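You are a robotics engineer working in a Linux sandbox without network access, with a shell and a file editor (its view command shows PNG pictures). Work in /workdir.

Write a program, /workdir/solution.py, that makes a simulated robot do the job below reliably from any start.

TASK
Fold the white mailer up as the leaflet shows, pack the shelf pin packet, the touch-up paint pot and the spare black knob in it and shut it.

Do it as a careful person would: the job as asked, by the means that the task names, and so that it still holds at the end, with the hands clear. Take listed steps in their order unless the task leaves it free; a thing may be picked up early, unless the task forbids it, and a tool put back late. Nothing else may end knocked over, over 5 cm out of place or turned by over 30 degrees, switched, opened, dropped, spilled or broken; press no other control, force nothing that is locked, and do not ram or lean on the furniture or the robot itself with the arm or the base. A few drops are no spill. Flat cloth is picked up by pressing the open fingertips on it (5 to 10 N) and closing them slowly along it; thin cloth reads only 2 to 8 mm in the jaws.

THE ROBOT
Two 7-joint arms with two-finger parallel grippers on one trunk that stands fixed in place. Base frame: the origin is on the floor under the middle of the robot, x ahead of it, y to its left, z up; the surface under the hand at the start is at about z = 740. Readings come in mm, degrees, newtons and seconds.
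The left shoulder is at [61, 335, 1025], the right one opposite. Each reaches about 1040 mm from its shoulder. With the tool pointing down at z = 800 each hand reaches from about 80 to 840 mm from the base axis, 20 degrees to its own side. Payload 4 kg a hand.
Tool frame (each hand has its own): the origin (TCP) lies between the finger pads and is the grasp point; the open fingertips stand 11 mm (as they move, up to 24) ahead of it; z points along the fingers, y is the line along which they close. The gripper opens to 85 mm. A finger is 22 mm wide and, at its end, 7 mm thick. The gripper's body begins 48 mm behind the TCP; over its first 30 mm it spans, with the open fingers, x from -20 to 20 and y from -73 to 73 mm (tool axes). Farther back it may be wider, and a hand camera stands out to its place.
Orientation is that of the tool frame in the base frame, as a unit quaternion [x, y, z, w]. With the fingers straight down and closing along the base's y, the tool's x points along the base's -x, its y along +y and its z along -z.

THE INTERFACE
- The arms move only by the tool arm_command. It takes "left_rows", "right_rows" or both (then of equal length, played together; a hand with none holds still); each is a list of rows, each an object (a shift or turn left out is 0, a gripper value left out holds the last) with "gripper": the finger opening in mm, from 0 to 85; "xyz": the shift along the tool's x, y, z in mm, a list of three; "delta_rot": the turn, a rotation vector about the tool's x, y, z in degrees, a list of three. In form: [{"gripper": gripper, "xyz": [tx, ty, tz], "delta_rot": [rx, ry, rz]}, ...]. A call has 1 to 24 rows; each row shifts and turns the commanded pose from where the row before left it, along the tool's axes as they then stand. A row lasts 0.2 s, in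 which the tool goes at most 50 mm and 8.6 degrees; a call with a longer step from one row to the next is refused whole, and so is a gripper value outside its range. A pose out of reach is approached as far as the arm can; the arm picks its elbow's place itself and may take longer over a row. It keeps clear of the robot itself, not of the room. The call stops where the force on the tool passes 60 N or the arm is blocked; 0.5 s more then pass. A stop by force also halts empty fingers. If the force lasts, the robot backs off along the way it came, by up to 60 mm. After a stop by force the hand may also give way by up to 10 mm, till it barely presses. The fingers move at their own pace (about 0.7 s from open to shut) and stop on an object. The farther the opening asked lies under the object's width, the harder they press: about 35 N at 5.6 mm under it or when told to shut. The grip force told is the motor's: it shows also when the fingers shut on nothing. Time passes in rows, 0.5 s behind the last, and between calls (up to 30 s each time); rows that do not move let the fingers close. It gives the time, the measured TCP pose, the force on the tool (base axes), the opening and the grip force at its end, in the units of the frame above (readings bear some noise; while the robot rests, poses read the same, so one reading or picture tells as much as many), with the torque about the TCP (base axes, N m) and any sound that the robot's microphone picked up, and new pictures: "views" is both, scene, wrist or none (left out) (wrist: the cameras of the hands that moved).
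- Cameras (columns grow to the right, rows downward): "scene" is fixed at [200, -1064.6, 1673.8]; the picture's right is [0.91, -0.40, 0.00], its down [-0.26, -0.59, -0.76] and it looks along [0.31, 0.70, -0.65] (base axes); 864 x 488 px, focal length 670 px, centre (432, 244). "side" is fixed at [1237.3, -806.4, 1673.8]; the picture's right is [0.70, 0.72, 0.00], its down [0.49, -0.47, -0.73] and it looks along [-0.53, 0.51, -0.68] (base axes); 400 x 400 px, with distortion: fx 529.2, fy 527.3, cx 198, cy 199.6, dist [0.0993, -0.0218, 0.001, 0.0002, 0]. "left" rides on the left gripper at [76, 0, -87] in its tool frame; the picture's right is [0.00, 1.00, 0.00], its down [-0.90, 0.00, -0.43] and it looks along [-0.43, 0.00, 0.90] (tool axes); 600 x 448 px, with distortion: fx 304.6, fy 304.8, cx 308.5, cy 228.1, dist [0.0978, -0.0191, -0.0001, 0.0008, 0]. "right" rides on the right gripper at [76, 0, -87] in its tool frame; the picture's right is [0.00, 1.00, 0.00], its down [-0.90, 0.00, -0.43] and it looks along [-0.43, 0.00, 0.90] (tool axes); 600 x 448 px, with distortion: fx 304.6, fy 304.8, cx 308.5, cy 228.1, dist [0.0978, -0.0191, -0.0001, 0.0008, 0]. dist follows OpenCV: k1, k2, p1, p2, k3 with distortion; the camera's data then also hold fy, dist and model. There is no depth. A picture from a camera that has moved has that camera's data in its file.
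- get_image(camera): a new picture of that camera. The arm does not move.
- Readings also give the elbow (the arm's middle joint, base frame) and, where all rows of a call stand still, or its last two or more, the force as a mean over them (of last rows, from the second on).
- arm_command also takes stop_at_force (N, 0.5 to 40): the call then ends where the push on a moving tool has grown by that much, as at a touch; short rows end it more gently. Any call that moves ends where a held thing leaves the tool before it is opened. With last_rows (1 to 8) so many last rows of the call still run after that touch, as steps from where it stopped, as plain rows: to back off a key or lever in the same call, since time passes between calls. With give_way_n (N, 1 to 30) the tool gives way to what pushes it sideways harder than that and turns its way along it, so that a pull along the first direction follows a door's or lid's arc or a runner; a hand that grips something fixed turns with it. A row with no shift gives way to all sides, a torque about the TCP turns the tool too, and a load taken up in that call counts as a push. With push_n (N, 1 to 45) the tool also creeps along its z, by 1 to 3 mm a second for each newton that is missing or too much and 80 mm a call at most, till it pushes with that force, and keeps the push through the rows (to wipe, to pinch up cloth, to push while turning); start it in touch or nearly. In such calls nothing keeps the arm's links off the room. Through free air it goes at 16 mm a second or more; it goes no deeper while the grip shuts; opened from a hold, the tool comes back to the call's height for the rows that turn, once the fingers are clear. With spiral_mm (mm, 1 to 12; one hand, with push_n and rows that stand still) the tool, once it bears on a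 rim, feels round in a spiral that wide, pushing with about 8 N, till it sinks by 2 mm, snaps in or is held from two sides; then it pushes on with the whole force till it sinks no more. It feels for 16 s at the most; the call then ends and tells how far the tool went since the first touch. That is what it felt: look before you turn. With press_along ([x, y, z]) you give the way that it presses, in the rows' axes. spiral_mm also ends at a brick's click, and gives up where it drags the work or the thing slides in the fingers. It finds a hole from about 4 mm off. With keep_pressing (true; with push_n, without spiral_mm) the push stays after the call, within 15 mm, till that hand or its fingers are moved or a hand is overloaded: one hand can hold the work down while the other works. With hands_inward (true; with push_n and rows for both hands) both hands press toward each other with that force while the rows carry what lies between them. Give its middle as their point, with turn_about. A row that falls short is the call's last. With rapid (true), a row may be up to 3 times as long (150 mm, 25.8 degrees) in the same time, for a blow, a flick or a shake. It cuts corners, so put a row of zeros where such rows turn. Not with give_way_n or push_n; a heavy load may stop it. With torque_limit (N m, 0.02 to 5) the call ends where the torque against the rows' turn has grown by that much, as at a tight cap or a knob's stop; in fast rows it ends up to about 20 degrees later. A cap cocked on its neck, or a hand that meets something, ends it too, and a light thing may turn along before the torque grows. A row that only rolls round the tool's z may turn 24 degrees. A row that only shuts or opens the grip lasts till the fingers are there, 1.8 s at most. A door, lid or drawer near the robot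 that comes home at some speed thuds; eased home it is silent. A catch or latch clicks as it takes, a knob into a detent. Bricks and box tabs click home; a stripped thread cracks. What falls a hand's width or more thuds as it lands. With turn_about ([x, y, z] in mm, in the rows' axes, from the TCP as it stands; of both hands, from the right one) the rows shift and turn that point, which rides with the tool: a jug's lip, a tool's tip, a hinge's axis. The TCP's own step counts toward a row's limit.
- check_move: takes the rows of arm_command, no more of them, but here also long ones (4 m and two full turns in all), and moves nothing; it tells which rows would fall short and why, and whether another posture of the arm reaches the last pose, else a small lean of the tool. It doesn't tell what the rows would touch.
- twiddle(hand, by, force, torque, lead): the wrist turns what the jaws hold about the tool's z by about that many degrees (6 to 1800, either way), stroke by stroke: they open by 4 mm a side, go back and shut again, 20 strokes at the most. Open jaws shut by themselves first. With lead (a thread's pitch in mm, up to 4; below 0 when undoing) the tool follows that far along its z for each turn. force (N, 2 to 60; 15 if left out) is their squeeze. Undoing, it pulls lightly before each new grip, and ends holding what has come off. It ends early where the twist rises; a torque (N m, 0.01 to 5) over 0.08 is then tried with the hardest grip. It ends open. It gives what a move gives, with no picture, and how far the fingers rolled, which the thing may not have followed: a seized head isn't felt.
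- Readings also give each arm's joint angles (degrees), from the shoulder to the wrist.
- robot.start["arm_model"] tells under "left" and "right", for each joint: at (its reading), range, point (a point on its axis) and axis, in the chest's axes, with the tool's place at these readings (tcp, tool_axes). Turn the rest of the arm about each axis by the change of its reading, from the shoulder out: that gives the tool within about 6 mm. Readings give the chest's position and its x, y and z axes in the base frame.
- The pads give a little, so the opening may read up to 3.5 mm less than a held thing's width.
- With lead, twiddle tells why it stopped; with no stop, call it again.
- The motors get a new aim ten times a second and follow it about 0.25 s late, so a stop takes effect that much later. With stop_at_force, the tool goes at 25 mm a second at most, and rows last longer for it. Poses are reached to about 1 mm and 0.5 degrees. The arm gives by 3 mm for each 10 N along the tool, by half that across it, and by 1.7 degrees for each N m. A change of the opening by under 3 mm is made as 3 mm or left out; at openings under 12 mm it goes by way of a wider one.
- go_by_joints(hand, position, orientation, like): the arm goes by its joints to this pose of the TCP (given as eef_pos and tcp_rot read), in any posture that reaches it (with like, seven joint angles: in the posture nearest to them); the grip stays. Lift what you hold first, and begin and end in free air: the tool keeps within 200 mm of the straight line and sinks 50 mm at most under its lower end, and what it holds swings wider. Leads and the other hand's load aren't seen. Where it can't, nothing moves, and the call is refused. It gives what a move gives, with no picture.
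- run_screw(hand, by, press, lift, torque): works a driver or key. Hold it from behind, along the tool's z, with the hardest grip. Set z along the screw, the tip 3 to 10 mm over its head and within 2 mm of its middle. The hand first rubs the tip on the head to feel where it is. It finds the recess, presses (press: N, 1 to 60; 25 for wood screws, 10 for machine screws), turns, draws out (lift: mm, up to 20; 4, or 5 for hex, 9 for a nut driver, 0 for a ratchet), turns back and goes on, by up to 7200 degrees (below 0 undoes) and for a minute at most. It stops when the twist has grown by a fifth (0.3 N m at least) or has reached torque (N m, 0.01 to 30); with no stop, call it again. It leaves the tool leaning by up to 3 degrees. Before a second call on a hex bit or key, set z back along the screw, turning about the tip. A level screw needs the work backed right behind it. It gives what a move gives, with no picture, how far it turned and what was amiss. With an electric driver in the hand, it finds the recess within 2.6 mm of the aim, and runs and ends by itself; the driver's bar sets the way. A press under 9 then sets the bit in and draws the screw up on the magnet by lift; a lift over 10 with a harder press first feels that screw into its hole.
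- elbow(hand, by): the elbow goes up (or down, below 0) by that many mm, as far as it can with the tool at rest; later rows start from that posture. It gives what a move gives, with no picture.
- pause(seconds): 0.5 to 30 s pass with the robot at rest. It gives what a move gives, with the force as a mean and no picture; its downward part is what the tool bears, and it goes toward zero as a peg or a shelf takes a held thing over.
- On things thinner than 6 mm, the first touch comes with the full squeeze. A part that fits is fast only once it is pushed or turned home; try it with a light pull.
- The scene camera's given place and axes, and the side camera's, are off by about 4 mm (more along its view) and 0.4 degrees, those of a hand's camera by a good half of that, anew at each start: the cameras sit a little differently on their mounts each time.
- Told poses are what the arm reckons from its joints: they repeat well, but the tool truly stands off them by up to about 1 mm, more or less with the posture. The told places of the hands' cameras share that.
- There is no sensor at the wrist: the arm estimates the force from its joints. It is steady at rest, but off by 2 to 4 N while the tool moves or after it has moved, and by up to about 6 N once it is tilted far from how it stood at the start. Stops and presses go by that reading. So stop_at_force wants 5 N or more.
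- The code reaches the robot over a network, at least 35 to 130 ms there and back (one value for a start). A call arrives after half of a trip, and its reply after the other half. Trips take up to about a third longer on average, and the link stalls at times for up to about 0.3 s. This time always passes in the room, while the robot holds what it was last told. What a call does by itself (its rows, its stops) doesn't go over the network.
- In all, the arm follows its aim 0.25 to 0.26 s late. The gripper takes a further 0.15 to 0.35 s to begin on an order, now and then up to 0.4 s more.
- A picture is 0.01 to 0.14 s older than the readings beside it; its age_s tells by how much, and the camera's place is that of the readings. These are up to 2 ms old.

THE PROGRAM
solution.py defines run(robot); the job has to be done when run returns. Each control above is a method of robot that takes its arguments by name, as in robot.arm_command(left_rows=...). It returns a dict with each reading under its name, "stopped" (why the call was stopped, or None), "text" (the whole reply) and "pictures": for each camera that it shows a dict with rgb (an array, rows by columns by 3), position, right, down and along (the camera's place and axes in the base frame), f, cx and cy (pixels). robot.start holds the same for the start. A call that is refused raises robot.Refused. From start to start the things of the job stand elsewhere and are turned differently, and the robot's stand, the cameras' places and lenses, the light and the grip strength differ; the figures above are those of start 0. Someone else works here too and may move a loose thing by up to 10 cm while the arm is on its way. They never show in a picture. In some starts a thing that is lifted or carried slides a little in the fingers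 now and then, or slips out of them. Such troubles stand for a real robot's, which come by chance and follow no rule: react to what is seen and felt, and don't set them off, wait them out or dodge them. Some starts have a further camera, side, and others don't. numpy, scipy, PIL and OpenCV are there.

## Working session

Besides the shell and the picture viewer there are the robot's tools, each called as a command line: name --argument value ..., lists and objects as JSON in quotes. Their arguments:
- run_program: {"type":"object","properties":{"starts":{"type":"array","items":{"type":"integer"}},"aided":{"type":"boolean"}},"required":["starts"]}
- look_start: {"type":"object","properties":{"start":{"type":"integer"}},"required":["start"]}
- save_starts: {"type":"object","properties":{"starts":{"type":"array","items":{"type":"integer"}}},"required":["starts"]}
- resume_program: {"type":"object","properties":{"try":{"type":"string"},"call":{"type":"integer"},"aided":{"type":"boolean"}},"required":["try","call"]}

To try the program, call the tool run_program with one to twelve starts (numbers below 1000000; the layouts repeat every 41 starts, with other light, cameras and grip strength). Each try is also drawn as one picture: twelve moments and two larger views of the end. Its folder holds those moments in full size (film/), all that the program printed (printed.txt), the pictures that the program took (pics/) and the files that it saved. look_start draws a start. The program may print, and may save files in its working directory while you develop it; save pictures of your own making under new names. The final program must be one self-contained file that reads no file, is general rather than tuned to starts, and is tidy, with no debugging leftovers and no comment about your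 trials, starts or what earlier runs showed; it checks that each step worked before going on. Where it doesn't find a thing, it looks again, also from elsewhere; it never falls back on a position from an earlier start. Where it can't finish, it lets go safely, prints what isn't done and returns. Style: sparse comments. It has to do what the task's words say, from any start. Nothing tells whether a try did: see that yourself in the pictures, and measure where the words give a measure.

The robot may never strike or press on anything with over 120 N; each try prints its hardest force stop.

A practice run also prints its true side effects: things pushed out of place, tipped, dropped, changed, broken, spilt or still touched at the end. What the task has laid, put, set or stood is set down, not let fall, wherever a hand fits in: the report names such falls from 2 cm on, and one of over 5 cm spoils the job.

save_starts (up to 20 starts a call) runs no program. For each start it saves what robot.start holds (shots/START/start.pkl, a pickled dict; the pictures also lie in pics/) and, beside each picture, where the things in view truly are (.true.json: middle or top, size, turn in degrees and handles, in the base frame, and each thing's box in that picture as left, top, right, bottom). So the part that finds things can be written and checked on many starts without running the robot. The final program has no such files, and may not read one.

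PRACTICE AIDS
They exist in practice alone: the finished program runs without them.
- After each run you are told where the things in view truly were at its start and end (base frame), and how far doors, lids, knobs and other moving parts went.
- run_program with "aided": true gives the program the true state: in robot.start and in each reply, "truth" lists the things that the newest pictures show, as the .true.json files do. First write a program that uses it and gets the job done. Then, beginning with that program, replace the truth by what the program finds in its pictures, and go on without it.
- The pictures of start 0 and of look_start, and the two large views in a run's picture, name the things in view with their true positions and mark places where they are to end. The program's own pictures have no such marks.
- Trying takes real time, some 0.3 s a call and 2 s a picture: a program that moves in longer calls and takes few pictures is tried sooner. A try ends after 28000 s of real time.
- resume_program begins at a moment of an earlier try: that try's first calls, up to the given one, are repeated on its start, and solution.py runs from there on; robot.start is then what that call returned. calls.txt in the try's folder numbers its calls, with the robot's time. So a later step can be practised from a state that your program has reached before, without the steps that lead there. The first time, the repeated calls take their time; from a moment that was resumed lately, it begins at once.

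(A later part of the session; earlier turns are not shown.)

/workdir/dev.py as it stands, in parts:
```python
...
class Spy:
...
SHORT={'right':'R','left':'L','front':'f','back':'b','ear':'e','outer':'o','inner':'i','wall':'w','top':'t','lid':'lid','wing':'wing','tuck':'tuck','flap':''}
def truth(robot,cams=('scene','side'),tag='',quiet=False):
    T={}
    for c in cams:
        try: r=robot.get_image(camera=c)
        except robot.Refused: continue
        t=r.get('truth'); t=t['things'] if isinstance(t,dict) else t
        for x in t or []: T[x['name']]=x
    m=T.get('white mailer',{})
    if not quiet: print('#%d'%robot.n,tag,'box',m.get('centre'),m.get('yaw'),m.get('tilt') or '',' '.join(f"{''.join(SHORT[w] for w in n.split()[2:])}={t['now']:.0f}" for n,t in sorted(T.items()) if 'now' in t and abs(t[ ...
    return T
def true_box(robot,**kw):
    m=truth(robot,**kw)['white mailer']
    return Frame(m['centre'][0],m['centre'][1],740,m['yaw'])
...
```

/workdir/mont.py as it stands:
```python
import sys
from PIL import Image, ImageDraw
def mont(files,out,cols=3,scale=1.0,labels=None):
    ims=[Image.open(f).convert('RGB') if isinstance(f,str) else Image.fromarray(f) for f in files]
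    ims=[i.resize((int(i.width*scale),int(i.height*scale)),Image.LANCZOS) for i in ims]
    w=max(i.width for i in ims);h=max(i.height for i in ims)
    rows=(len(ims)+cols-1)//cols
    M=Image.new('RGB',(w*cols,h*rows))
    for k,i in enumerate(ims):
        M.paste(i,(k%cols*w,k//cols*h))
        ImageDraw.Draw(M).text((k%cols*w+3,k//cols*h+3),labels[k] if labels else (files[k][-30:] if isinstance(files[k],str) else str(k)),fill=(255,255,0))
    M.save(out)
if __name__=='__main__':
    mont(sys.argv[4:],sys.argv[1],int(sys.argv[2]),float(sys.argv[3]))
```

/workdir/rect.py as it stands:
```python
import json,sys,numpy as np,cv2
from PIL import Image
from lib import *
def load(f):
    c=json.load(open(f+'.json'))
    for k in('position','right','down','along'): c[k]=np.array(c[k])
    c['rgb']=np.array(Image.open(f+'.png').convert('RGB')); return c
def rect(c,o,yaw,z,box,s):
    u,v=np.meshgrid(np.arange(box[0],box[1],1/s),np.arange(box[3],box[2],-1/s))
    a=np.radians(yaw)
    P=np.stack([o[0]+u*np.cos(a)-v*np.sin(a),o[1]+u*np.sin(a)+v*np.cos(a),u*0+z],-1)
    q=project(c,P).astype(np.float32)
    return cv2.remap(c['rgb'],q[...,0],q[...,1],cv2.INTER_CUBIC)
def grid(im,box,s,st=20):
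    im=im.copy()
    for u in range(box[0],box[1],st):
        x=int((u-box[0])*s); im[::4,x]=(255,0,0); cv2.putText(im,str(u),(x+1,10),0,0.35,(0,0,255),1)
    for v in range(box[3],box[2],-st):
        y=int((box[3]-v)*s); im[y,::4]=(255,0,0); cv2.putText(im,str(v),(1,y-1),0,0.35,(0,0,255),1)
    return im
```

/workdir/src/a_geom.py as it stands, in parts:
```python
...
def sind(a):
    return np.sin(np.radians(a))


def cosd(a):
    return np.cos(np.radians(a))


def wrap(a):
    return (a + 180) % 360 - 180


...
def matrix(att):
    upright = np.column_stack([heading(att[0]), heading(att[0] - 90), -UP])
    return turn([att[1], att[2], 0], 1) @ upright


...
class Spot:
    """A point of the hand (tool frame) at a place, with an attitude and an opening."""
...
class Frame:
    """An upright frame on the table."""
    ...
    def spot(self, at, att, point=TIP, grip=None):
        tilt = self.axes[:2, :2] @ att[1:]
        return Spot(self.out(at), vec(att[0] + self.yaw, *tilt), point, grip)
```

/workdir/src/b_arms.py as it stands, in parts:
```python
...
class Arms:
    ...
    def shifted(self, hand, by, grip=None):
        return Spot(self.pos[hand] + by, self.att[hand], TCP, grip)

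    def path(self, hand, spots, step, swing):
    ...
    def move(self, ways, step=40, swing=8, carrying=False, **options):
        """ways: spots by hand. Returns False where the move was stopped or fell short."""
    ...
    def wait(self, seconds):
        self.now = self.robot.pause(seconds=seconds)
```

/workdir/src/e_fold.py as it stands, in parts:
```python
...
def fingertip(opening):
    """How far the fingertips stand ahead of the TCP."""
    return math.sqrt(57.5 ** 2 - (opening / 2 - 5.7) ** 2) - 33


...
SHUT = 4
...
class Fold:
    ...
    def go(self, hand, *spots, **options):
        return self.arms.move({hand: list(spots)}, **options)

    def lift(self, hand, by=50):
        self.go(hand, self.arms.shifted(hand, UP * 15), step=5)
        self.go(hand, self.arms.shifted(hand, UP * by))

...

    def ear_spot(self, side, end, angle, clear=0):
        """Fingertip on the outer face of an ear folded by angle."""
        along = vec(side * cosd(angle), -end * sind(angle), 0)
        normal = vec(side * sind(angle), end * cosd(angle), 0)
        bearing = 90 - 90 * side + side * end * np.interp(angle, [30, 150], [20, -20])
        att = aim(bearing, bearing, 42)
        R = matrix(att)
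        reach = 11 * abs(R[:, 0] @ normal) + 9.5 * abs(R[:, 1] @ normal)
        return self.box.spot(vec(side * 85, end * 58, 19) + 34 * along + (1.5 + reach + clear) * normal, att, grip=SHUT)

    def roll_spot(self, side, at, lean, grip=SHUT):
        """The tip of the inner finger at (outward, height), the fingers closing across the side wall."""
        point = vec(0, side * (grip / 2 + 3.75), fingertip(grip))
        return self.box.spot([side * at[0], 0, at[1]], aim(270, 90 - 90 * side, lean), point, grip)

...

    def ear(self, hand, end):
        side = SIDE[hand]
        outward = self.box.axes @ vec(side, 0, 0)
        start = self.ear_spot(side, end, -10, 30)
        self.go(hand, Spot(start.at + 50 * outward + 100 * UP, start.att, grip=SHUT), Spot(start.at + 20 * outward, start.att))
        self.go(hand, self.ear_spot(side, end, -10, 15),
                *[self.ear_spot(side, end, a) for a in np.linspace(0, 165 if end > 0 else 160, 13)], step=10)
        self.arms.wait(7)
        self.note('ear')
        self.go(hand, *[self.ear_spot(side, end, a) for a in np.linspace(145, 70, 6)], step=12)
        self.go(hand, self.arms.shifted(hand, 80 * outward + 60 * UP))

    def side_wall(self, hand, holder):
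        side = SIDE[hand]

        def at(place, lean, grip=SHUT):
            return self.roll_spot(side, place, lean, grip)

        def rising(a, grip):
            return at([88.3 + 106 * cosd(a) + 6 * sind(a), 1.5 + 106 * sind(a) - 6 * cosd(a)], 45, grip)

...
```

```bash
cd /workdir; python - <<'E'
s=open('src/e_fold.py').read()
a=s.index("    def ear_spot"); b=s.index("    def roll_spot")
s=s[:a]+'''    def flap_spot(self, hinge, angle, clear=0):
        """Fingertip on the outer face of an ear or wing folded by angle about its upright hinge."""
        side, end = np.sign(hinge[:2])
        along = vec(side * cosd(angle), -end * sind(angle), 0)
        normal = vec(side * sind(angle), end * cosd(angle), 0)
        bearing = 90 - 90 * side + side * end * np.interp(angle, [30, 150], [20, -20])
        att = aim(bearing, bearing, 42)
        R = matrix(att)
        reach = 11 * abs(R[:, 0] @ normal) + 9.5 * abs(R[:, 1] @ normal)
        return self.box.spot(hinge + 34 * along + (1.5 + reach + clear) * normal, att, grip=SHUT)

'''+s[b:]
a=s.index("    def ear(self"); b=s.index("    def side_wall")
s=s[:a]+'''    def fold_flap(self, hand, hinge, most):
        outward = self.box.axes @ vec(SIDE[hand], 0, 0)
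        start = self.flap_spot(hinge, -10, 30)
        self.go(hand, Spot(start.at + 50 * outward + 100 * UP, start.att, grip=SHUT), Spot(start.at + 20 * outward, start.att))
        self.go(hand, self.flap_spot(hinge, -10, 15), *[self.flap_spot(hinge, a) for a in np.linspace(0, most, 13)], step=10)
        self.arms.wait(7)
        self.note('flap')
        self.go(hand, *[self.flap_spot(hinge, a) for a in np.linspace(145, 70, 6)], step=12)
        self.go(hand, self.arms.shifted(hand, 80 * outward + 60 * UP))

    def ear(self, hand, end):
        self.fold_flap(hand, vec(SIDE[hand] * 85, end * 58, 18), 165 if end > 0 else 160)

'''+s[b:]
s+='''
    def lid_grip(self, side, back=0, grip=None):
        """Hand astride the upright lid and its tuck flap, leaning to its own side."""
        return self.box.spot([side * (40 + back * sind(35)), 57.5, 163 + back * cosd(35)],
                             aim(90 + 90 * side, 90 - 90 * side, 35), TIP, grip)

    def wing(self, hand, holder):
        side = SIDE[holder]
        self.go(holder, self.lid_grip(side, 130, 50), self.lid_grip(side, 90))
        self.go(holder, self.lid_grip(side), step=15)
        self.go(holder, self.lid_grip(side, grip=0))
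        self.note('lid held')
        self.fold_flap(hand, vec(-side * 77, 57.5, 128), 165)
        self.go(holder, self.lid_grip(side, grip=30))
        self.go(holder, self.lid_grip(side, 90), self.lid_grip(side, 150), step=20)
'''
open('src/e_fold.py','w').write(s)
E
cat > solution.py <<'E'
import sys; sys.path.insert(0,'/workdir')
from dev import *
from dev import print
def run(robot):
    robot=Spy(robot); J=Fold(robot); A=J.arms; B=J.box=true_box(robot)
    A.move({'left':[B.spot([250,0,280],aim(180,0,35))],'right':[B.spot([-250,0,200],aim(180,180,35))]})
    J.wing('right','left'); J.box=true_box(robot)
    A.move({'left':[B.spot([250,30,280],aim(0,0,35))],'right':[B.spot([-220,50,300],aim(0,180,35))]})
    J.wing('left','right'); J.box=true_box(robot)
E
```

```text
(no output)
```

resume_program --try "runs/031_start2" --call 157 --aided true

```text
start 2: the program ran to its end; ended at 387 s after 39 calls; force stops 0; side effects: none; picture: runs/032_start2/film.png
truly, at the start (base frame, mm): white mailer middle [562.0, -134.0, 741.0], turned -174.0 degrees; shelf pin packet middle [538.0, 90.0, 750.0], turned -59.0 degrees; white mailer inside top [562.0, -138.0, 743.0], turned -174.0 degrees; touch-up paint pot middle [400.0, 88.0, 755.0], turned 150.0 degrees; spare black knob middle [443.0, 25.0, 752.0], turned -95.0 degrees; white mailer right back ear middle [462.0, -230.0, 741.0], turned to 0.0 degrees (shut 90.0, open 0.0); white mailer back wall middle [571.0, -220.0, 741.0], turned to -0.0 degrees (shut 90.0, open 0.0); white mailer right lid wing middle [483.0, -315.0, 741.0], turned to 0.0 degrees (shut 90.0, open 0.0); white mailer right outer wall middle [445.0, -147.0, 741.0], turned to -0.0 degrees (shut 90.0, open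 0.0); white mailer right wall top middle [412.0, -150.0, 741.0], turned to 0.0 degrees (shut 90.0, open 0.0); white mailer lid middle [581.0, -303.0, 741.0], turned to -0.0 degrees (shut 90.0, open 0.0); white mailer right inner wall middle [380.0, -154.0, 741.0], turned to 0.0 degrees (shut 90.0, open 0.0); white mailer right front ear middle [444.0, -62.0, 741.0], turned to -0.0 degrees (shut 90.0, open 0.0); white mailer tuck flap middle [589.0, -384.0, 741.0], turned to -0.0 degrees (shut 90.0, open 0.0); white mailer left back ear middle [680.0, -206.0, 741.0], turned to 0.0 degrees (shut 90.0, open 0.0); white mailer front wall middle [553.0, -49.0, 741.0], turned to 0.0 degrees (shut 90.0, open 0.0)
truly, at the end (base frame, mm): white mailer middle [467.0, -297.0, 741.0], turned 90.0 degrees; shelf pin packet middle [538.0, 90.0, 750.0], turned -59.0 degrees; white mailer inside top [463.0, -297.0, 743.0], turned 90.0 degrees; touch-up paint pot middle [400.0, 88.0, 755.0], turned 150.0 degrees; spare black knob middle [443.0, 25.0, 752.0], turned -95.0 degrees; white mailer right lid wing middle [432.0, -222.0, 856.0], turned to 95.5 degrees (shut 90.0, open 0.0); white mailer tuck flap middle [410.0, -297.0, 936.0], turned to -0.1 degrees (shut 90.0, open 0.0); white mailer right wall top middle [467.0, -212.0, 801.0], turned to 80.9 degrees (shut 90.0, open 0.0); white mailer left lid wing middle [432.0, -372.0, 856.0], turned to 96.2 degrees (shut 90.0, open 0.0); white mailer right outer wall middle [467.0, -209.0, 771.0], turned to 89.6 degrees (shut 90.0, open 0.0); white mailer right back ear middle [435.0, -212.0, 770.0], turned to 89.5 degrees (shut 90.0, open 0.0); white mailer right inner wall middle [467.0, -216.0, 773.0], turned to 98.3 degrees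 (shut 90.0, open 0.0); white mailer lid middle [410.0, -297.0, 855.0], turned to 0.1 degrees (shut 90.0, open 0.0); white mailer right front ear middle [498.0, -212.0, 770.0], turned to 89.5 degrees (shut 90.0, open 0.0); white mailer left wall top middle [467.0, -382.0, 801.0], turned to 85.6 degrees (shut 90.0, open 0.0); white mailer back wall middle [411.0, -297.0, 771.0], turned to 89.8 degrees (shut 90.0, open 0.0)
truly, parts that move: white mailer right back ear turns from 90 (shut) to 0 (open) degrees: 0 at the start, -28.8 to 160.5 on the way, 89.5 at the end; white mailer back wall turns from 90 (shut) to 0 (open) degrees: -0 at the start, -0 to 89.8 on the way, 89.8 at the end; white mailer right lid wing turns from 90 (shut) to 0 (open) degrees: 0 at the start, 0 to 160.9 on the way, 95.5 at the end; white mailer right outer wall turns from 90 (shut) to 0 (open) degrees: -0 at the start, -0 to 90.5 on the way, 89.6 at the end; white mailer right wall top turns from 90 (shut) to 0 (open) degrees: 0 at the start, -0.6 to 99.2 on the way, 80.9 at the end; white mailer lid turns from 90 (shut) to 0 (open) degrees: -0 at the start, -0.4 to 0.5 on the way, 0.1 at the end; white mailer right inner wall turns from 90 (shut) to 0 (open) degrees: 0 at the start, 0 to 107.7 on the way, 98.3 at the end; white mailer right front ear turns from 90 (shut) to 0 (open) degrees: -0 at the start, -4.8 to 156 on the way, 89.5 at the end
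```

```bash
cd /workdir; ./L
```

```text
#2  box [469.0, -297.0, 741.0] 90.0  Lfe=90 Lwt=86 Rbe=90 Rfe=90 Riw=98 Row=90 Rwt=81
    lid held l [ 39.9  57.7 162.3] F[-0.1 -0.7 -1.1] w3 j[ 20  52 -56  83  36  34  14] r [-249.6    0.1  198.9] F[-1.  -0.2 -1.6] w24 j[-41  43   8  69 -28  95 -38]
#8  box [469.0, -297.0, 742.0] 90.0  bw=89 Lwt=86 Rbe=90 Rfe=90 Riw=98 Row=90 Rwt=81
    flap l [ 40.5  58.  162.9] F[ 0.6  0.  -0.5] w3 j[ 20  52 -56  83  36  34  14] r [-46.3  35.2 127.4] F[-0.6 -2.  -2.6] w4 j[-26  42   0  94 -28  79 -30]
#14  box [467.0, -297.0, 742.0] 90.0  bw=90 Lbe=90 Lfe=90 Liw=94 Llidwing=162 Low=90 Lwt=86 Rwt=81
#20  box [468.0, -297.0, 741.0] 90.0  bw=90 Lbe=90 Lfe=90 Liw=94 Llidwing=96 Low=90 Lwt=86 Rwt=81
    lid held l [250.2  29.7 280. ] F[ 0.6 -0.7 -0.2] w30 j[   2   22  -33   95  -24   49 -108] r [-38.2  57.6 163.1] F[-1.5 -0.1 -1. ] w3 j[-58  32 -40 109 -15  58 119]
#27  box [468.0, -297.0, 742.0] 90.0  bw=90 Lbe=90 Lfe=90 Liw=94 Llidwing=96 Low=90 Lwt=86 Rwt=81
    flap l [ 48.3  34.7 128.1] F[ 1.4 -2.2 -0.7] w4 j[  20   57  -42   74   -8   40 -105] r [-38.3  57.8 162.9] F[-2.1  0.5 -2.2] w3 j[-58  32 -40 109 -15  59 119]
#33  box [467.0, -297.0, 742.0] 90.0  bw=90 Llidwing=96 Lwt=86 Rbe=90 Rfe=90 Riw=98 Rlidwing=161 Row=90 Rwt=81
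#39  box [467.0, -297.0, 741.0] 90.0  bw=90 fw=90 Llidwing=96 Lwt=86 Rbe=90 Rfe=90 Riw=98 Rlidwing=96 Row=90 Rwt=81
```

```bash
cd /workdir; cat >> src/e_fold.py <<'E'

    def on_tuck(self, lid, tuck, along, off=0):
        """Y and Z of a point on the tuck flap; lid is the lid's angle from upright."""
        return (56.5 - 109.6 * sind(lid) - along * sind(lid + tuck) + off * cosd(lid + tuck),
                60.6 + 109.6 * cosd(lid) + along * cosd(lid + tuck) + off * sind(lid + tuck))

    def steady(self, hand):
        side, S = SIDE[hand], self.box.spot
        att, point = aim(90 - 90 * side, 90 - 90 * side, 35), vec(0, 0, fingertip(50))
        self.go(hand, S([side * 190, 0, 190], att, point, 50), S([side * 91, 0, 80], att, point))
        self.go(hand, S([side * 91, 0, 51], att, point), step=5)

    def crease_tuck(self, hand):
        S, camera = self.box.spot, 90 - 90 * SIDE[hand]

        def at(lid, tuck, along=14, grip=None):
            return S([0, *self.on_tuck(lid, tuck, along)], aim(camera, 270, lid + tuck), TIP, grip)

        self.go(hand, at(0, 0, 130, 50), at(0, 0, 70))
        self.go(hand, at(0, 0), step=15)
        self.go(hand, at(0, 0, grip=0))
        self.go(hand, *[at(-30 * t, 70 * t) for t in np.linspace(0, 1, 15)], carrying=True)
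        self.arms.wait(7)
        self.note('creased')
        self.go(hand, *[at(-30 + 20 * t, 70 - 32 * t) for t in np.linspace(0, 1, 7)], carrying=True)
        self.go(hand, at(-10, 38, grip=30))
        self.go(hand, at(-10, 38, 90), step=15)

    def tuck_in(self, hand):
        S, side, opening = self.box.spot, SIDE[hand], 58
        att = aim(90 - 90 * side, 270, 6)
        point = vec(0, side * opening / 2, fingertip(opening))

        def at(lid, tuck, along, clear=0):
            heel = max(0, 7.5 * cosd(lid + tuck - 6))
            return S([0, *self.on_tuck(lid, tuck, along, 1.5 + heel + clear)], att, point, opening)

        self.go(hand, at(0, 0, 100), at(-15, 30, 70, 25), at(-15, 36, 46, 10))
        for way in ((-10, 38, 46), (10, 42, 46), (30, 47, 46), (42, 51, 46), (54, 56, 46)), ((52, 75, 42),), ((53, 95, 39),), ((55, 103, 38), (57, 110, 37)), ((62, 109, 34),), ((69, 107, 28),), ((75, 103, 22),):
            self.go(hand, *[at(*w) for w in way], step=6)
            self.note(way[-1])
        self.go(hand, S([0, -58, 65], att, point), step=3)
        self.note('in')
        self.lift(hand, 40)
        self.note('free')
        self.go(hand, S([0, -40, 110], aim(90 - 90 * side), grip=SHUT))
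        self.go(hand, S([0, -40, 57], aim(90 - 90 * side)), step=5)
        self.arms.wait(3)
        self.note('pressed')
        self.lift(hand, 100)
E
cat > solution.py <<'E'
import sys; sys.path.insert(0,'/workdir')
from dev import *
from dev import print
def run(robot):
    robot=Spy(robot); J=Fold(robot); A=J.arms; B=J.box=true_box(robot)
    J.steady('left'); J.box=true_box(robot)
    J.crease_tuck('right'); J.box=true_box(robot)
    J.tuck_in('right'); J.lift('left',100); truth(robot); A.wait(20); truth(robot)
E
sed -i "s/^def truth(robot,cams=('scene','side'),tag='',quiet=False):/HIDE=set()\ndef truth(robot,cams=('scene','side'),tag='',quiet=False):/; s/if 'now' in t and abs(t\['now'\])>1.5/if 'now' in t and abs(t['now'])>1.5 and not any(w in n for w in HIDE)/" dev.py; sed -i "s/^def run(robot):/HIDE.update(['ear','wall'])\ndef run(robot):/" solution.py; grep -n HIDE dev.py | cut -c1-80
```

```text
21:HIDE=set()
30:    if not quiet: print('#%d'%robot.n,tag,'box',m.get('centre'),m.get('yaw'),
```

resume_program --try "runs/032_start2" --call 196 --aided true

```text
start 2: the program ran to its end; ended at 476 s after 64 calls; force stops 0; side effects: none; picture: runs/033_start2/film.png
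truly, at the start (base frame, mm): white mailer middle [562.0, -134.0, 741.0], turned -174.0 degrees; shelf pin packet middle [538.0, 90.0, 750.0], turned -59.0 degrees; white mailer inside top [562.0, -138.0, 743.0], turned -174.0 degrees; touch-up paint pot middle [400.0, 88.0, 755.0], turned 150.0 degrees; spare black knob middle [443.0, 25.0, 752.0], turned -95.0 degrees; white mailer right back ear middle [462.0, -230.0, 741.0], turned to 0.0 degrees (shut 90.0, open 0.0); white mailer back wall middle [571.0, -220.0, 741.0], turned to -0.0 degrees (shut 90.0, open 0.0); white mailer right lid wing middle [483.0, -315.0, 741.0], turned to 0.0 degrees (shut 90.0, open 0.0); white mailer right outer wall middle [445.0, -147.0, 741.0], turned to -0.0 degrees (shut 90.0, open 0.0); white mailer right wall top middle [412.0, -150.0, 741.0], turned to 0.0 degrees (shut 90.0, open 0.0); white mailer lid middle [581.0, -303.0, 741.0], turned to -0.0 degrees (shut 90.0, open 0.0); white mailer right inner wall middle [380.0, -154.0, 741.0], turned to 0.0 degrees (shut 90.0, open 0.0); white mailer right front ear middle [444.0, -62.0, 741.0], turned to -0.0 degrees (shut 90.0, open 0.0); white mailer tuck flap middle [589.0, -384.0, 741.0], turned to -0.0 degrees (shut 90.0, open 0.0); white mailer left back ear middle [680.0, -206.0, 741.0], turned to 0.0 degrees (shut 90.0, open 0.0); white mailer front wall middle [553.0, -49.0, 741.0], turned to 0.0 degrees (shut 90.0, open 0.0)
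truly, at the end (base frame, mm): white mailer middle [460.0, -306.0, 741.0], turned 87.0 degrees; shelf pin packet middle [538.0, 90.0, 750.0], turned -59.0 degrees; white mailer inside top [456.0, -305.0, 743.0], turned 87.0 degrees; touch-up paint pot middle [400.0, 88.0, 755.0], turned 150.0 degrees; spare black knob middle [443.0, 25.0, 752.0], turned -95.0 degrees; white mailer tuck flap middle [519.0, -309.0, 865.0], turned to 35.9 degrees (shut 90.0, open 0.0); white mailer right lid wing middle [466.0, -231.0, 816.0], turned to 95.3 degrees (shut 90.0, open 0.0); white mailer lid middle [449.0, -305.0, 833.0], turned to 52.8 degrees (shut 90.0, open 0.0); white mailer right wall top middle [465.0, -221.0, 801.0], turned to 81.1 degrees (shut 90.0, open 0.0); white mailer left lid wing middle [457.0, -380.0, 816.0], turned to 96.0 degrees (shut 90.0, open 0.0); white mailer right inner wall middle [465.0, -224.0, 773.0], turned to 98.1 degrees (shut 90.0, open 0.0); white mailer right outer wall middle [465.0, -217.0, 771.0], turned to 89.6 degrees (shut 90.0, open 0.0); white mailer right front ear middle [496.0, -223.0, 769.0], turned to 89.8 degrees (shut 90.0, open 0.0); white mailer front wall middle [516.0, -309.0, 771.0], turned to 90.6 degrees (shut 90.0, open 0.0); white mailer left wall top middle [455.0, -391.0, 801.0], turned to 84.7 degrees (shut 90.0, open 0.0); white mailer left front ear middle [486.0, -393.0, 769.0], turned to 89.5 degrees (shut 90.0, open 0.0)
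truly, parts that move: white mailer right back ear turns from 90 (shut) to 0 (open) degrees: 0 at the start, 0 to 90.2 on the way, 90 at the end; white mailer back wall turns from 90 (shut) to 0 (open) degrees: -0 at the start, -0 to 91.3 on the way, 91 at the end; white mailer right lid wing turns from 90 (shut) to 0 (open) degrees: 0 at the start, 0 to 160.9 on the way, 95.3 at the end; white mailer right outer wall turns from 90 (shut) to 0 (open) degrees: -0 at the start, -0 to 90.4 on the way, 89.6 at the end; white mailer right wall top turns from 90 (shut) to 0 (open) degrees: 0 at the start, 0 to 81.1 on the way, 81.1 at the end; white mailer lid turns from 90 (shut) to 0 (open) degrees: -0 at the start, -23.7 to 87.2 on the way, 52.8 at the end; white mailer right inner wall turns from 90 (shut) to 0 (open) degrees: 0 at the start, 0 to 98.4 on the way, 98.1 at the end; white mailer right front ear turns from 90 (shut) to 0 (open) degrees: -0 at the start, -0 to 90 on the way, 89.8 at the end
```

```bash
cd /workdir; ./L
```

```text
#2  box [467.0, -297.0, 741.0] 90.0  Llidwing=96 Rlidwing=96
#6  box [467.0, -297.0, 741.0] 90.0  Llidwing=96 Rlidwing=96
    creased l [88.5 -0.3 55.6] F[ 1.8  1.1 10.1] w50 j[  22   55  -32   87   -8   20 -120] r [ -0.1 102.3 168.6] F[-0.2 -0.4  5.3] w3 j[  -8   42  -20   86    6   94 -104]
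#14  box [466.0, -299.0, 741.0] 89.0  Llidwing=96 lid=-24 Rlidwing=96 tuck=67
#19  box [466.0, -299.0, 741.0] 89.0  Llidwing=96 lid=-9 Rlidwing=95 tuck=37
    (54, 56, 46) l [90.8  0.1 55.3] F[1.9 0.9 9.2] w50 j[  22   55  -32   87   -8   20 -120] r [ -0.7 -47.7 109.3] F[ 0.3 -1.2  1.9] w58 j[  -8   36  -19   92   12   60 -105]
#24  box [466.0, -299.0, 741.0] 89.0  Llidwing=96 lid=52 Rlidwing=95 tuck=57
    (52, 75, 42) l [90.7  0.4 55.2] F[1.6 1.2 8.7] w50 j[  22   55  -32   87   -8   21 -120] r [ -1.1 -37.5 103.2] F[-0.1 -4.5  1.2] w58 j[  -9   36  -18   95   12   57 -105]
#27  box [465.0, -299.0, 741.0] 89.0  Llidwing=96 lid=52 Rlidwing=95 tuck=69
    (53, 95, 39) l [90.6  0.5 54.8] F[1.3 1.1 8.3] w50 j[  22   55  -32   87   -8   21 -120] r [ -1.8 -26.1  94.1] F[-1.7 -3.6  3.2] w59 j[  -8   35  -18   98   12   55 -106]
#30  box [462.0, -301.0, 741.0] 87.0  Llidwing=96 lid=55 Rlidwing=95 tuck=81
    (57, 110, 37) l [90.8  0.8 54.5] F[1.3 1.2 8.1] w50 j[  22   55  -32   87   -8   21 -120] r [ -2.2 -19.3  85.1] F[-3.7 -4.9  4.5] w59 j[  -8   35  -18  100   12   53 -106]
#33  box [457.0, -302.0, 741.0] 85.0  Llidwing=96 lid=61 Rlidwing=95 tuck=86
    (62, 109, 34) l [90.8  0.8 54.5] F[1.3 1.2 8.2] w50 j[  22   55  -32   87   -8   21 -120] r [ -2.1 -20.6  79.4] F[-3.3 -4.6  3.8] w59 j[  -8   36  -18  100   12   52 -106]
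#36  box [457.0, -302.0, 741.0] 85.0  Llidwing=96 lid=66 Rlidwing=95 tuck=83
    (69, 107, 28) l [90.9  0.7 54.4] F[1.4 1.1 8.1] w50 j[  22   55  -32   87   -8   21 -120] r [ -1.9 -22.6  72.8] F[-2.2 -4.2  3.1] w59 j[  -8   37  -17  100   12   52 -106]
#39  box [457.0, -302.0, 741.0] 84.0  Llidwing=96 lid=72 Rlidwing=95 tuck=75
    (75, 103, 22) l [91.   0.7 54.3] F[1.5 1.1 8. ] w50 j[  22   55  -32   87   -8   21 -120] r [ -1.9 -24.   66.6] F[-2.4 -3.8  1.3] w58 j[  -8   38  -17  100   12   51 -106]
#42  box [457.0, -302.0, 741.0] 84.0  Llidwing=96 lid=78 Rlidwing=95 tuck=66
    in l [91.1  0.8 54.3] F[1.5 1.  7.8] w50 j[  22   55  -32   87   -8   21 -120] r [ -0.2 -28.6  63.7] F[-0.9 -0.2  0.5] w58 j[  -7   38  -17   99   13   51 -106]
#45  box [457.0, -302.0, 741.0] 84.0  Llidwing=96 lid=80 Rlidwing=95 tuck=52
    free l [91.1  0.6 54.2] F[1.6 1.1 7.9] w50 j[  22   55  -32   87   -8   21 -120] r [ -0.5 -29.8 119.1] F[-1.2 -1.1 -0.2] w58 j[  -9   34  -19   95   11   59 -105]
#49  box [457.0, -302.0, 741.0] 84.0  Llidwing=96 lid=52 Rlidwing=95 tuck=48
    pressed l [91.4  1.1 51.7] F[0.7 0.  4.1] w50 j[  22   55  -31   87   -8   20 -120] r [ -0.4 -43.3  63.9] F[-2.2 -1.3 13. ] w0 j[  -7   36  -16  103   14   42 -108]
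#54  box [459.0, -305.0, 741.0] 86.0  Llidwing=96 lid=87 Rlidwing=95 tuck=29
   note #55 ['stopped in row 3 (right hand): the held thing left the tool; the commanded pose is now the measured one']
#61  box [460.0, -306.0, 741.0] 87.0  Llidwing=96 lid=53 Rlidwing=95 tuck=36
#64  box [460.0, -306.0, 741.0] 87.0  Llidwing=96 lid=53 Rlidwing=95 tuck=36
```

```bash
cd /workdir; python - <<'E'
s=open('src/e_fold.py').read()
s=s[:s.index("    def steady")]+'''    def turn_by_lid(self, to):
        def at(box, z=158, grip=None):
            return box.spot([0, 57.5, z], aim(180), TIP, grip)

        self.go('left', at(self.box, 290, 50), at(self.box, 240))
        self.go('left', at(self.box), step=15)
        self.go('left', at(self.box, grip=0))
        swing = wrap(to.yaw - self.box.yaw)
        self.go('left', *[at(Frame(*to.origin, self.box.yaw + swing * t)) for t in np.linspace(0, 1, 10)],
                step=15, swing=5, carrying=True)
        self.box = to
        self.go('left', at(to, grip=20))

    def backstop(self):
        """The open right hand stands against the back wall."""
        S, att, point = self.box.spot, aim(90, 90, 42), vec(-11, 0, fingertip(76))
        self.go('right', S([0, 190, 160], att, point, 76), S([0, 80, 42], att, point))
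        self.go('right', S([0, 57, 42], att, point), step=4)

    def crease_tuck(self):
        def at(lid, tuck, along=14, grip=None):
            return self.box.spot([0, *self.on_tuck(lid, tuck, along)], aim(180, 270, lid + tuck), TIP, grip)

        self.go('left', at(0, 0), step=10)
        self.go('left', at(0, 0, grip=0))
        self.go('left', *[at(0, t) for t in np.linspace(0, 80, 17)], carrying=True)
        self.arms.wait(7)
        self.note('creased')
        self.go('left', at(0, 62), at(0, 44), carrying=True)
        self.go('left', at(0, 44, grip=30))
        self.go('left', at(0, 44, 90), step=15)

    def tuck_in(self):
        S, opening, hand = self.box.spot, 58, 'left'
        att = aim(180, 270, 6)
        point = vec(0, -opening / 2, fingertip(opening))

        def at(lid, tuck, along, clear=0):
            heel = max(0, 7.5 * cosd(lid + tuck - 6))
            return S([0, *self.on_tuck(lid, tuck, along, 1.5 + heel + clear)], att, point, opening)

        self.go(hand, at(0, 30, 110), at(0, 20, 80), at(0, 44, 46, 20))
        for way in ((0, 44, 46), (15, 48, 46), (30, 52, 46), (42, 56, 46), (52, 60, 46)), ((52, 75, 42),), ((53, 95, 39),), ((55, 103, 38), (57, 110, 37)), ((62, 109, 34),), ((69, 107, 28),), ((75, 103, 22),):
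            self.go(hand, *[at(*w) for w in way], step=6)
            self.note(way[-1])
        self.go(hand, S([0, -58, 65], att, point), step=3)
        self.note('in')
        self.lift(hand, 40)
        self.note('free')
        self.go(hand, S([0, -40, 110], aim(180), grip=SHUT))
        self.go(hand, S([0, -40, 57], aim(180)), step=5)
        self.arms.wait(3)
        self.note('pressed')
        self.lift(hand, 100)
'''
open('src/e_fold.py','w').write(s)
E
cat > solution.py <<'E'
import sys; sys.path.insert(0,'/workdir')
from dev import *
from dev import print
HIDE.update(['ear','wall'])
def run(robot):
    robot=Spy(robot); J=Fold(robot); A=J.arms; B=J.box=true_box(robot)
    A.move({'right':[Spot([470,-560,1000],aim(-90,-90,30))]})
    J.turn_by_lid(Frame(480,-250,740,180)); truth(robot)
    J.backstop(); truth(robot)
    J.crease_tuck(); truth(robot)
    J.tuck_in(); J.go('right',A.shifted('right',vec(0,-60,60))); truth(robot); A.wait(20); truth(robot)
E
```

```text
(no output)
```

resume_program --try "runs/032_start2" --call 196 --aided true

```text
start 2: the program ran to its end; ended at 484 s after 69 calls; force stops 0; side effects: none; picture: runs/034_start2/film.png
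truly, at the start (base frame, mm): white mailer middle [562.0, -134.0, 741.0], turned -174.0 degrees; shelf pin packet middle [538.0, 90.0, 750.0], turned -59.0 degrees; white mailer inside top [562.0, -138.0, 743.0], turned -174.0 degrees; touch-up paint pot middle [400.0, 88.0, 755.0], turned 150.0 degrees; spare black knob middle [443.0, 25.0, 752.0], turned -95.0 degrees; white mailer right back ear middle [462.0, -230.0, 741.0], turned to 0.0 degrees (shut 90.0, open 0.0); white mailer back wall middle [571.0, -220.0, 741.0], turned to -0.0 degrees (shut 90.0, open 0.0); white mailer right lid wing middle [483.0, -315.0, 741.0], turned to 0.0 degrees (shut 90.0, open 0.0); white mailer right outer wall middle [445.0, -147.0, 741.0], turned to -0.0 degrees (shut 90.0, open 0.0); white mailer right wall top middle [412.0, -150.0, 741.0], turned to 0.0 degrees (shut 90.0, open 0.0); white mailer lid middle [581.0, -303.0, 741.0], turned to -0.0 degrees (shut 90.0, open 0.0); white mailer right inner wall middle [380.0, -154.0, 741.0], turned to 0.0 degrees (shut 90.0, open 0.0); white mailer right front ear middle [444.0, -62.0, 741.0], turned to -0.0 degrees (shut 90.0, open 0.0); white mailer tuck flap middle [589.0, -384.0, 741.0], turned to -0.0 degrees (shut 90.0, open 0.0); white mailer left back ear middle [680.0, -206.0, 741.0], turned to 0.0 degrees (shut 90.0, open 0.0); white mailer front wall middle [553.0, -49.0, 741.0], turned to 0.0 degrees (shut 90.0, open 0.0)
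truly, at the end (base frame, mm): white mailer middle [365.0, -232.0, 741.0], turned 119.0 degrees; shelf pin packet middle [538.0, 90.0, 750.0], turned -59.0 degrees; white mailer inside top [361.0, -234.0, 743.0], turned 119.0 degrees; touch-up paint pot middle [400.0, 88.0, 755.0], turned 150.0 degrees; spare black knob middle [443.0, 25.0, 752.0], turned -95.0 degrees; white mailer tuck flap middle [383.0, -222.0, 912.0], turned to 9.3 degrees (shut 90.0, open 0.0); white mailer left wall top middle [406.0, -307.0, 801.0], turned to 84.7 degrees (shut 90.0, open 0.0); white mailer left lid wing middle [394.0, -301.0, 835.0], turned to 95.8 degrees (shut 90.0, open 0.0); white mailer left outer wall middle [408.0, -310.0, 771.0], turned to 89.6 degrees (shut 90.0, open 0.0); white mailer left front ear middle [434.0, -291.0, 770.0], turned to 89.7 degrees (shut 90.0, open 0.0); white mailer left inner wall middle [404.0, -303.0, 772.0], turned to 94.5 degrees (shut 90.0, open 0.0); white mailer lid middle [342.0, -245.0, 847.0], turned to 32.6 degrees (shut 90.0, open 0.0); white mailer front wall middle [414.0, -205.0, 771.0], turned to 90.1 degrees (shut 90.0, open 0.0); white mailer right lid wing middle [322.0, -170.0, 835.0], turned to 94.9 degrees (shut 90.0, open 0.0); white mailer right wall top middle [323.0, -158.0, 801.0], turned to 81.0 degrees (shut 90.0, open 0.0); white mailer back wall middle [316.0, -259.0, 771.0], turned to 90.4 degrees (shut 90.0, open 0.0)
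truly, parts that move: white mailer right back ear turns from 90 (shut) to 0 (open) degrees: 0 at the start, 0 to 89.5 on the way, 89.5 at the end; white mailer back wall turns from 90 (shut) to 0 (open) degrees: -0 at the start, -0 to 90.5 on the way, 90.4 at the end; white mailer right lid wing turns from 90 (shut) to 0 (open) degrees: 0 at the start, 0 to 95.5 on the way, 94.9 at the end; white mailer right outer wall turns from 90 (shut) to 0 (open) degrees: -0 at the start, -0 to 89.6 on the way, 89.6 at the end; white mailer right wall top turns from 90 (shut) to 0 (open) degrees: 0 at the start, 0 to 81 on the way, 81 at the end; white mailer lid turns from 90 (shut) to 0 (open) degrees: -0 at the start, -0 to 42.8 on the way, 32.6 at the end; white mailer right inner wall turns from 90 (shut) to 0 (open) degrees: 0 at the start, 0 to 98.3 on the way, 98.3 at the end; white mailer right front ear turns from 90 (shut) to 0 (open) degrees: -0 at the start, -0 to -0 on the way, -0 at the end
```

```bash
cd /workdir; ./L | sed 's/ j\[[^]]*\]//g'
```

```text
#2  box [467.0, -297.0, 741.0] 90.0  Llidwing=96 Rlidwing=96
   note #5 ['left hand out of reach, approached as far as the arm can: row 1 (row 1: joint 4 at its end (1 is at the shoulder); short by 3.0 mm']
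   note #6 ['left hand out of reach, approached as far as the arm can: row 6 (row 6: joint 4 at its end (1 is at the shoulder); short by 13.0 m']
   note #7 ['left hand out of reach, approached as far as the arm can: row 1 (row 1: joint 4 at its end (1 is at the shoulder); short by 9.0 mm']
   note #8 ['left hand out of reach, approached as far as the arm can: row 10 (row 10: joint 4 at its end (1 is at the shoulder); short by 5.0 ']
   note #9 ['left hand out of reach, approached as far as the arm can: row 1 (row 1: joint 4 at its end (1 is at the shoulder); short by 5.0 mm']
#11  box [415.0, -297.0, 741.0] 120.0  Llidwing=96 lid=38 Rlidwing=95 tuck=-18
#15  box [398.0, -226.0, 741.0] 117.0  Llidwing=96 lid=32 Rlidwing=95 tuck=-18
   note #16 ['left hand out of reach, approached as far as the arm can: row 1 (row 1: joint 4 at its end (1 is at the shoulder); short by 5.0 mm']
   note #17 ['left hand out of reach, approached as far as the arm can: row 1 (row 1: joint 4 at its end (1 is at the shoulder); short by 6.0 mm']
   note #18 ['left hand out of reach, approached as far as the arm can: row 1 (row 1: joint 4 at its end (1 is at the shoulder); short by 6.0 mm']
    creased l [ 44.1  25.5 160.1] F[ 2.3 -1.   0.9] w3 r [-0.3 59.8 26.5] F[-2.8  1.2 -2.5] w76
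#21  box [393.0, -227.0, 743.0] 132.0 1 Llidwing=96 lid=30 Rlidwing=95 tuck=-31
   lag #23 left [-4.5 -0.6 -5.2] [ 23  55 -43  71   5  32 -45]
#26  box [388.0, -213.0, 741.0] 127.0  Llidwing=96 lid=26 Rlidwing=95 tuck=9
   note #27 ['left hand out of reach, approached as far as the arm can: row 5 (row 5: joint 4 at its end (1 is at the shoulder); short by 12.0 m']
   note #28 ['left hand out of reach, approached as far as the arm can: row 2 (row 2: joint 4 at its end (1 is at the shoulder); short by 6.0 mm']
    (52, 60, 46) l [  1.   31.8 255.9] F[-0.4  0.4  0.3] w58 r [-0.4 59.2 26.3] F[-1.1  1.  -2.6] w76
#30  box [388.0, -213.0, 741.0] 127.0  Llidwing=96 lid=26 Rlidwing=95 tuck=9
    (52, 75, 42) l [ -0.6 -35.3 102.5] F[ 1.2 -0.9  0.6] w58 r [-0.3 59.3 26.3] F[-1.3  0.8 -2.8] w76
#34  box [388.0, -213.0, 741.0] 127.0  Llidwing=96 lid=26 Rlidwing=95 tuck=9
    (53, 95, 39) l [  0.7 -24.2  93.2] F[0.6 0.5 0.4] w58 r [-0.4 59.2 26.4] F[-1.2  0.8 -2.7] w76
#37  box [387.0, -215.0, 742.0] 125.0  Llidwing=96 lid=27 Rlidwing=95 tuck=9
    (57, 110, 37) l [  0.3 -16.4  83.5] F[ 0.  -1.2  1.3] w58 r [-0.3 59.2 26.3] F[-1.2  0.9 -2.7] w76
#40  box [376.0, -227.0, 741.0] 121.0  Llidwing=96 lid=33 Rlidwing=95 tuck=9
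    (62, 109, 34) l [  0.7 -19.1  77. ] F[-0.6 -0.4  2.1] w58 r [-0.4 59.3 26.3] F[-1.3  0.9 -2.6] w76
#43  box [369.0, -229.0, 741.0] 120.0  Llidwing=96 lid=37 Rlidwing=95 tuck=9
    (69, 107, 28) l [  0.3 -20.3  70.2] F[-0.2 -0.   0.8] w58 r [-0.4 59.3 26.3] F[-1.3  0.8 -2.7] w76
#46  box [365.0, -232.0, 741.0] 119.0  Llidwing=96 lid=33 Rlidwing=95 tuck=9
    (75, 103, 22) l [  0.2 -23.2  66.2] F[-0.1  1.5 -0.1] w58 r [-0.4 59.3 26.3] F[-1.2  0.8 -2.6] w76
#49  box [365.0, -232.0, 741.0] 119.0  Llidwing=96 lid=33 Rlidwing=95 tuck=9
    in l [  0.3 -29.3  63.7] F[-0.3  0.6 -0.4] w58 r [-0.4 59.3 26.3] F[-1.3  0.8 -2.6] w76
#52  box [365.0, -232.0, 741.0] 119.0  Llidwing=96 lid=33 Rlidwing=95 tuck=9
    free l [  0.8 -29.8 117.7] F[-0.2  0.2 -1.8] w58 r [-0.4 59.3 26.3] F[-1.4  0.7 -2.6] w76
#56  box [365.0, -232.0, 741.0] 119.0  Llidwing=96 lid=33 Rlidwing=95 tuck=9
    pressed l [  0.2 -40.8  57.8] F[0.5 0.  0.5] w5 r [-0.4 59.3 26.3] F[-1.   0.9 -2.8] w76
#61  box [365.0, -232.0, 741.0] 119.0  Llidwing=96 lid=33 Rlidwing=95 tuck=9
#66  box [365.0, -232.0, 741.0] 119.0  Llidwing=96 lid=33 Rlidwing=95 tuck=9
#69  box [365.0, -232.0, 741.0] 119.0  Llidwing=96 lid=33 Rlidwing=95 tuck=9
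```

```bash
cd /workdir; cat tab2.py | head -40; python tab2.py; cat maps.py | head -30; cat lib.py | head -40
```

```text
import json,glob,pickle,numpy as np
for s in range(31):
    T={}
    for f in glob.glob(f'shots/{s}/pics/*.true.json'):
        for t in json.load(open(f))['things']: T[t['name']]=t
    m=T['white mailer']; c=T.get('green cloth',{})
    print(s,m['centre'][:2],'lid',(m['yaw']+90+180)%360-180,[T[n]['centre'][:2] if n in T else None for n in('shelf pin packet','touch-up paint pot','spare black knob')],'cloth',c.get('centre'),c.get('size'),c.get('yaw'))
0 [521.0, -255.0] lid -22.0 [[543.0, 25.0], [624.0, 34.0], [468.0, -2.0]] cloth None None None
1 [550.0, -132.0] lid -105.0 [[486.0, 66.0], [388.0, 43.0], [555.0, 51.0]] cloth None None None
2 [562.0, -134.0] lid -84.0 [[538.0, 90.0], [400.0, 88.0], [443.0, 25.0]] cloth None None None
3 [547.0, -239.0] lid -58.0 [[611.0, 51.0], [421.0, 49.0], [428.0, -17.0]] cloth None None None
4 [540.0, -238.0] lid 15.0 [[557.0, 98.0], [454.0, 49.0], [519.0, 27.0]] cloth None None None
5 [496.0, -158.0] lid 5.0 [[417.0, 128.0], [665.0, 72.0], [578.0, 119.0]] cloth None None None
6 [552.0, -84.0] lid -97.0 [[526.0, 176.0], [442.0, 155.0], [522.0, 96.0]] cloth None None None
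7 [517.0, -157.0] lid 24.0 [[599.0, 99.0], [482.0, 98.0], [714.0, 56.0]] cloth None None None
8 [659.0, -74.0] lid -124.0 [[665.0, 178.0], [465.0, 183.0], [742.0, 176.0]] cloth None None None
9 [491.0, -149.0] lid 48.0 [[715.0, 117.0], [397.0, 147.0], [460.0, 99.0]] cloth None None None
10 [553.0, -133.0] lid 3.0 [[664.0, 83.0], [491.0, 134.0], [757.0, 144.0]] cloth None None None
11 [497.0, -114.0] lid 8.0 [[713.0, 190.0], [641.0, 102.0], [583.0, 137.0]] cloth None None None
12 [473.0, -111.0] lid 11.0 [[476.0, 164.0], [380.0, 191.0], [709.0, 188.0]] cloth None None None
13 [539.0, -255.0] lid -60.0 [[444.0, -66.0], [678.0, 30.0], [499.0, 14.0]] cloth None None None
14 [483.0, -175.0] lid 24.0 [[672.0, 40.0], [540.0, 87.0], [471.0, 123.0]] cloth None None None
15 [604.0, -167.0] lid 68.0 [[481.0, 112.0], [748.0, 147.0], [582.0, 145.0]] cloth None None None
16 [492.0, -115.0] lid -9.0 [[487.0, 152.0], [735.0, 50.0], [630.0, 142.0]] cloth None None None
17 [612.0, -30.0] lid -90.0 [[455.0, 154.0], [424.0, 92.0], [631.0, 155.0]] cloth None None None
18 [561.0, -133.0] lid 29.0 [[654.0, 114.0], [441.0, 112.0], [588.0, 77.0]] cloth None None None
19 [569.0, -239.0] lid -76.0 [[701.0, 44.0], [486.0, 65.0], [503.0, 11.0]] cloth None None None
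20 [535.0, -126.0] lid -114.0 [[500.0, 121.0], [619.0, 157.0], [429.0, 75.0]] cloth None None None
21 [522.0, -139.0] lid 156.0 [[572.0, 147.0], [666.0, 126.0], [473.0, 82.0]] cloth None None None
22 [536.0, -253.0] lid 132.0 [[567.0, 62.0], [443.0, 77.0], [685.0, -21.0]] cloth [526.0, -649.0, 741.0] None None
23 [514.0, -261.0] lid -2.0 [[682.0, 26.0], [382.0, 34.0], [600.0, 1.0]] cloth None None None
24 [579.0, -117.0] lid -49.0 [[449.0, 45.0], [431.0, 115.0], [605.0, 122.0]] cloth None None None
25 [516.0, -168.0] lid 5.0 [[547.0, 129.0], [580.0, 201.0], [631.0, 109.0]] cloth None None None
26 [592.0, -58.0] lid -115.0 [[749.0, 85.0], [448.0, 144.0], [517.0, 142.0]] cloth None None None
27 [521.0, -154.0] lid -3.0 [[658.0, 115.0], [490.0, 136.0], [584.0, 87.0]] cloth None None None
28 [577.0, -229.0] lid -113.0 [[391.0, 90.0], [574.0, 28.0], [414.0, 6.0]] cloth None None None
29 [491.0, -42.0] lid 6.0 [[659.0, 163.0], [411.0, 229.0], [523.0, 223.0]] cloth None None None
30 [572.0, -114.0] lid 18.0 [[595.0, 147.0], [428.0, 121.0], [788.0, 84.0]] cloth None None None
from rect import *
from mont import mont
import sys
ims=[];L=[]
for s in map(int,sys.argv[1:]):
    box=(-500,750,250,1100); sc=0.38
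    # view: up = +x, right = -y
    c=load(f'shots/{s}/pics/000_right'); a=rect(c,(0,0),-90,740,box,sc)
    c=load(f'shots/{s}/pics/000_scene'); b=rect(c,(0,0),-90,740,box,sc)
    c=load(f'shots/{s}/pics/000_left'); d=rect(c,(0,0),-90,740,box,sc)
    im=np.where((b.sum(2)>0)[...,None],b,a)
    ims.append(grid(im,box,sc,100));L.append(str(s))
mont(ims,'tmp/m.png',4,1,L)
import math
import numpy as np
import cv2
from scipy.spatial.transform import Rotation as Rot, Slerp

_log=[]
def print(*a):
    if not _log: _log.append(open('log.txt','w'))
    _log[0].write(' '.join(str(x) for x in a)+'\n'); _log[0].flush()

np.set_printoptions(suppress=True,linewidth=200)
def unit(v):
    v=np.asarray(v,float); return v/np.linalg.norm(v)

def frame(z,y):
    z=unit(z); y=np.asarray(y,float); y=unit(y-z*(y@z))
    return np.column_stack([np.cross(y,z),y,z])

def project(cam,P):
    P=np.asarray(P,float)-cam['position']
    z=P@cam['along']; x=P@cam['right']/z; y=P@cam['down']/z
    d=cam.get('dist')
    if d is not None:
        r2=x*x+y*y; k=1+d[0]*r2+d[1]*r2*r2+d[4]*r2**3
        x,y=x*k+2*d[2]*x*y+d[3]*(r2+2*x*x), y*k+d[2]*(r2+2*y*y)+2*d[3]*x*y
    return np.stack([cam['cx']+cam['f']*x,cam['cy']+cam.get('fy',cam['f'])*y],-1)

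class Bot:
    def __init__(s,robot):
        s.r=robot; s.last=robot.start
        s.p={h:np.array(s.last[h+'_eef_pos'],float) for h in('left','right')}
        s.R={h:Rot.from_quat(s.last[h+'_tcp_rot']).as_matrix() for h in('left','right')}
    def meas(s,h):
        return np.array(s.last[h+'_eef_pos'],float),Rot.from_quat(s.last[h+'_tcp_rot']).as_matrix()
    def sync(s,h):
        s.p[h],s.R[h]=s.meas(h)
    def rows(s,h,way,step=45,rstep=8):
        p,R=s.p[h],s.R[h]; out=[]
        for w in way:
            q=np.asarray(w[0],float) if w[0] is not None else p; Q=w[1] if w[1] is not None else R
```

```bash
cd /workdir; cat rect.py; python maps.py 0 3 8 13 15 17 21 22 23 28 29 30; cat shots/8/pics/000_scene.true.json | head -c 1500
```

```text
import json,sys,numpy as np,cv2
from PIL import Image
from lib import *
def load(f):
    c=json.load(open(f+'.json'))
    for k in('position','right','down','along'): c[k]=np.array(c[k])
    c['rgb']=np.array(Image.open(f+'.png').convert('RGB')); return c
def rect(c,o,yaw,z,box,s):
    u,v=np.meshgrid(np.arange(box[0],box[1],1/s),np.arange(box[3],box[2],-1/s))
    a=np.radians(yaw)
    P=np.stack([o[0]+u*np.cos(a)-v*np.sin(a),o[1]+u*np.sin(a)+v*np.cos(a),u*0+z],-1)
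    q=project(c,P).astype(np.float32)
    return cv2.remap(c['rgb'],q[...,0],q[...,1],cv2.INTER_CUBIC)
def grid(im,box,s,st=20):
    im=im.copy()
    for u in range(box[0],box[1],st):
        x=int((u-box[0])*s); im[::4,x]=(255,0,0); cv2.putText(im,str(u),(x+1,10),0,0.35,(0,0,255),1)
    for v in range(box[3],box[2],-st):
        y=int((box[3]-v)*s); im[y,::4]=(255,0,0); cv2.putText(im,str(v),(1,y-1),0,0.35,(0,0,255),1)
    return im
{"time_s": 0.0, "things": [{"name": "white mailer", "centre": [659.0, -74.0, 741.0], "size": [176.0, 113.0, 3.0], "yaw": 146.0, "tilt": 0, "foot_top_z": [740.0, 743.0], "box": [396, 247, 499, 310]}, {"name": "shelf pin packet", "centre": [665.0, 178.0, 750.0], "size": [52.0, 36.0, 20.0], "yaw": -28.0, "tilt": 0, "foot_top_z": [740.0, 760.0], "box": [377, 339, 415, 373]}, {"name": "white mailer inside", "top": [657.0, -77.0, 743.0], "size": [132.0, 86.0], "yaw": 146.0}, {"name": "touch-up paint pot", "centre": [465.0, 183.0, 755.0], "size": [36.0, 36.0, 30.0], "yaw": 16.0, "tilt": 0, "foot_top_z": [740.0, 770.0], "box": [504, 369, 528, 399]}, {"name": "spare black knob", "centre": [742.0, 176.0, 752.0], "size": [30.0, 30.0, 25.0], "yaw": -45.0, "tilt": 0, "foot_top_z": [740.0, 765.0], "box": [344, 332, 362, 354]}, {"name": "white mailer right lid wing", "centre": [482.0, -162.0, 741.0], "handles": [[459.0, -160.0, 741.0]], "moves": "turns", "axis": [0.55, 0.83, 0.0], "pivot": [502.0, -172.0, 741.0], "now": 0.0, "shut_open": [90.0, 0.0], "box": [519, 256, 567, 278]}, {"name": "white mailer lid", "centre": [565.0, -216.0, 741.0], "moves": "turns", "axis": [-0.83, 0.55, 0.0], "pivot": [595.0, -170.0, 741.0], "now": -0.0, "shut_open": [90.0, 0.0], "box": [467, 224, 557, 274]}, {"name": "white mailer tuck flap", "centre": [520.0, -283.0, 741.0], "handles":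 [[510.0, -298.0, 741.0]], "moves": "turns", "axis": [-0.83, 0.55, 0.0], "pivot": [535.0, -261.0, 741.0], "now": -0.0, "shut_ope
```

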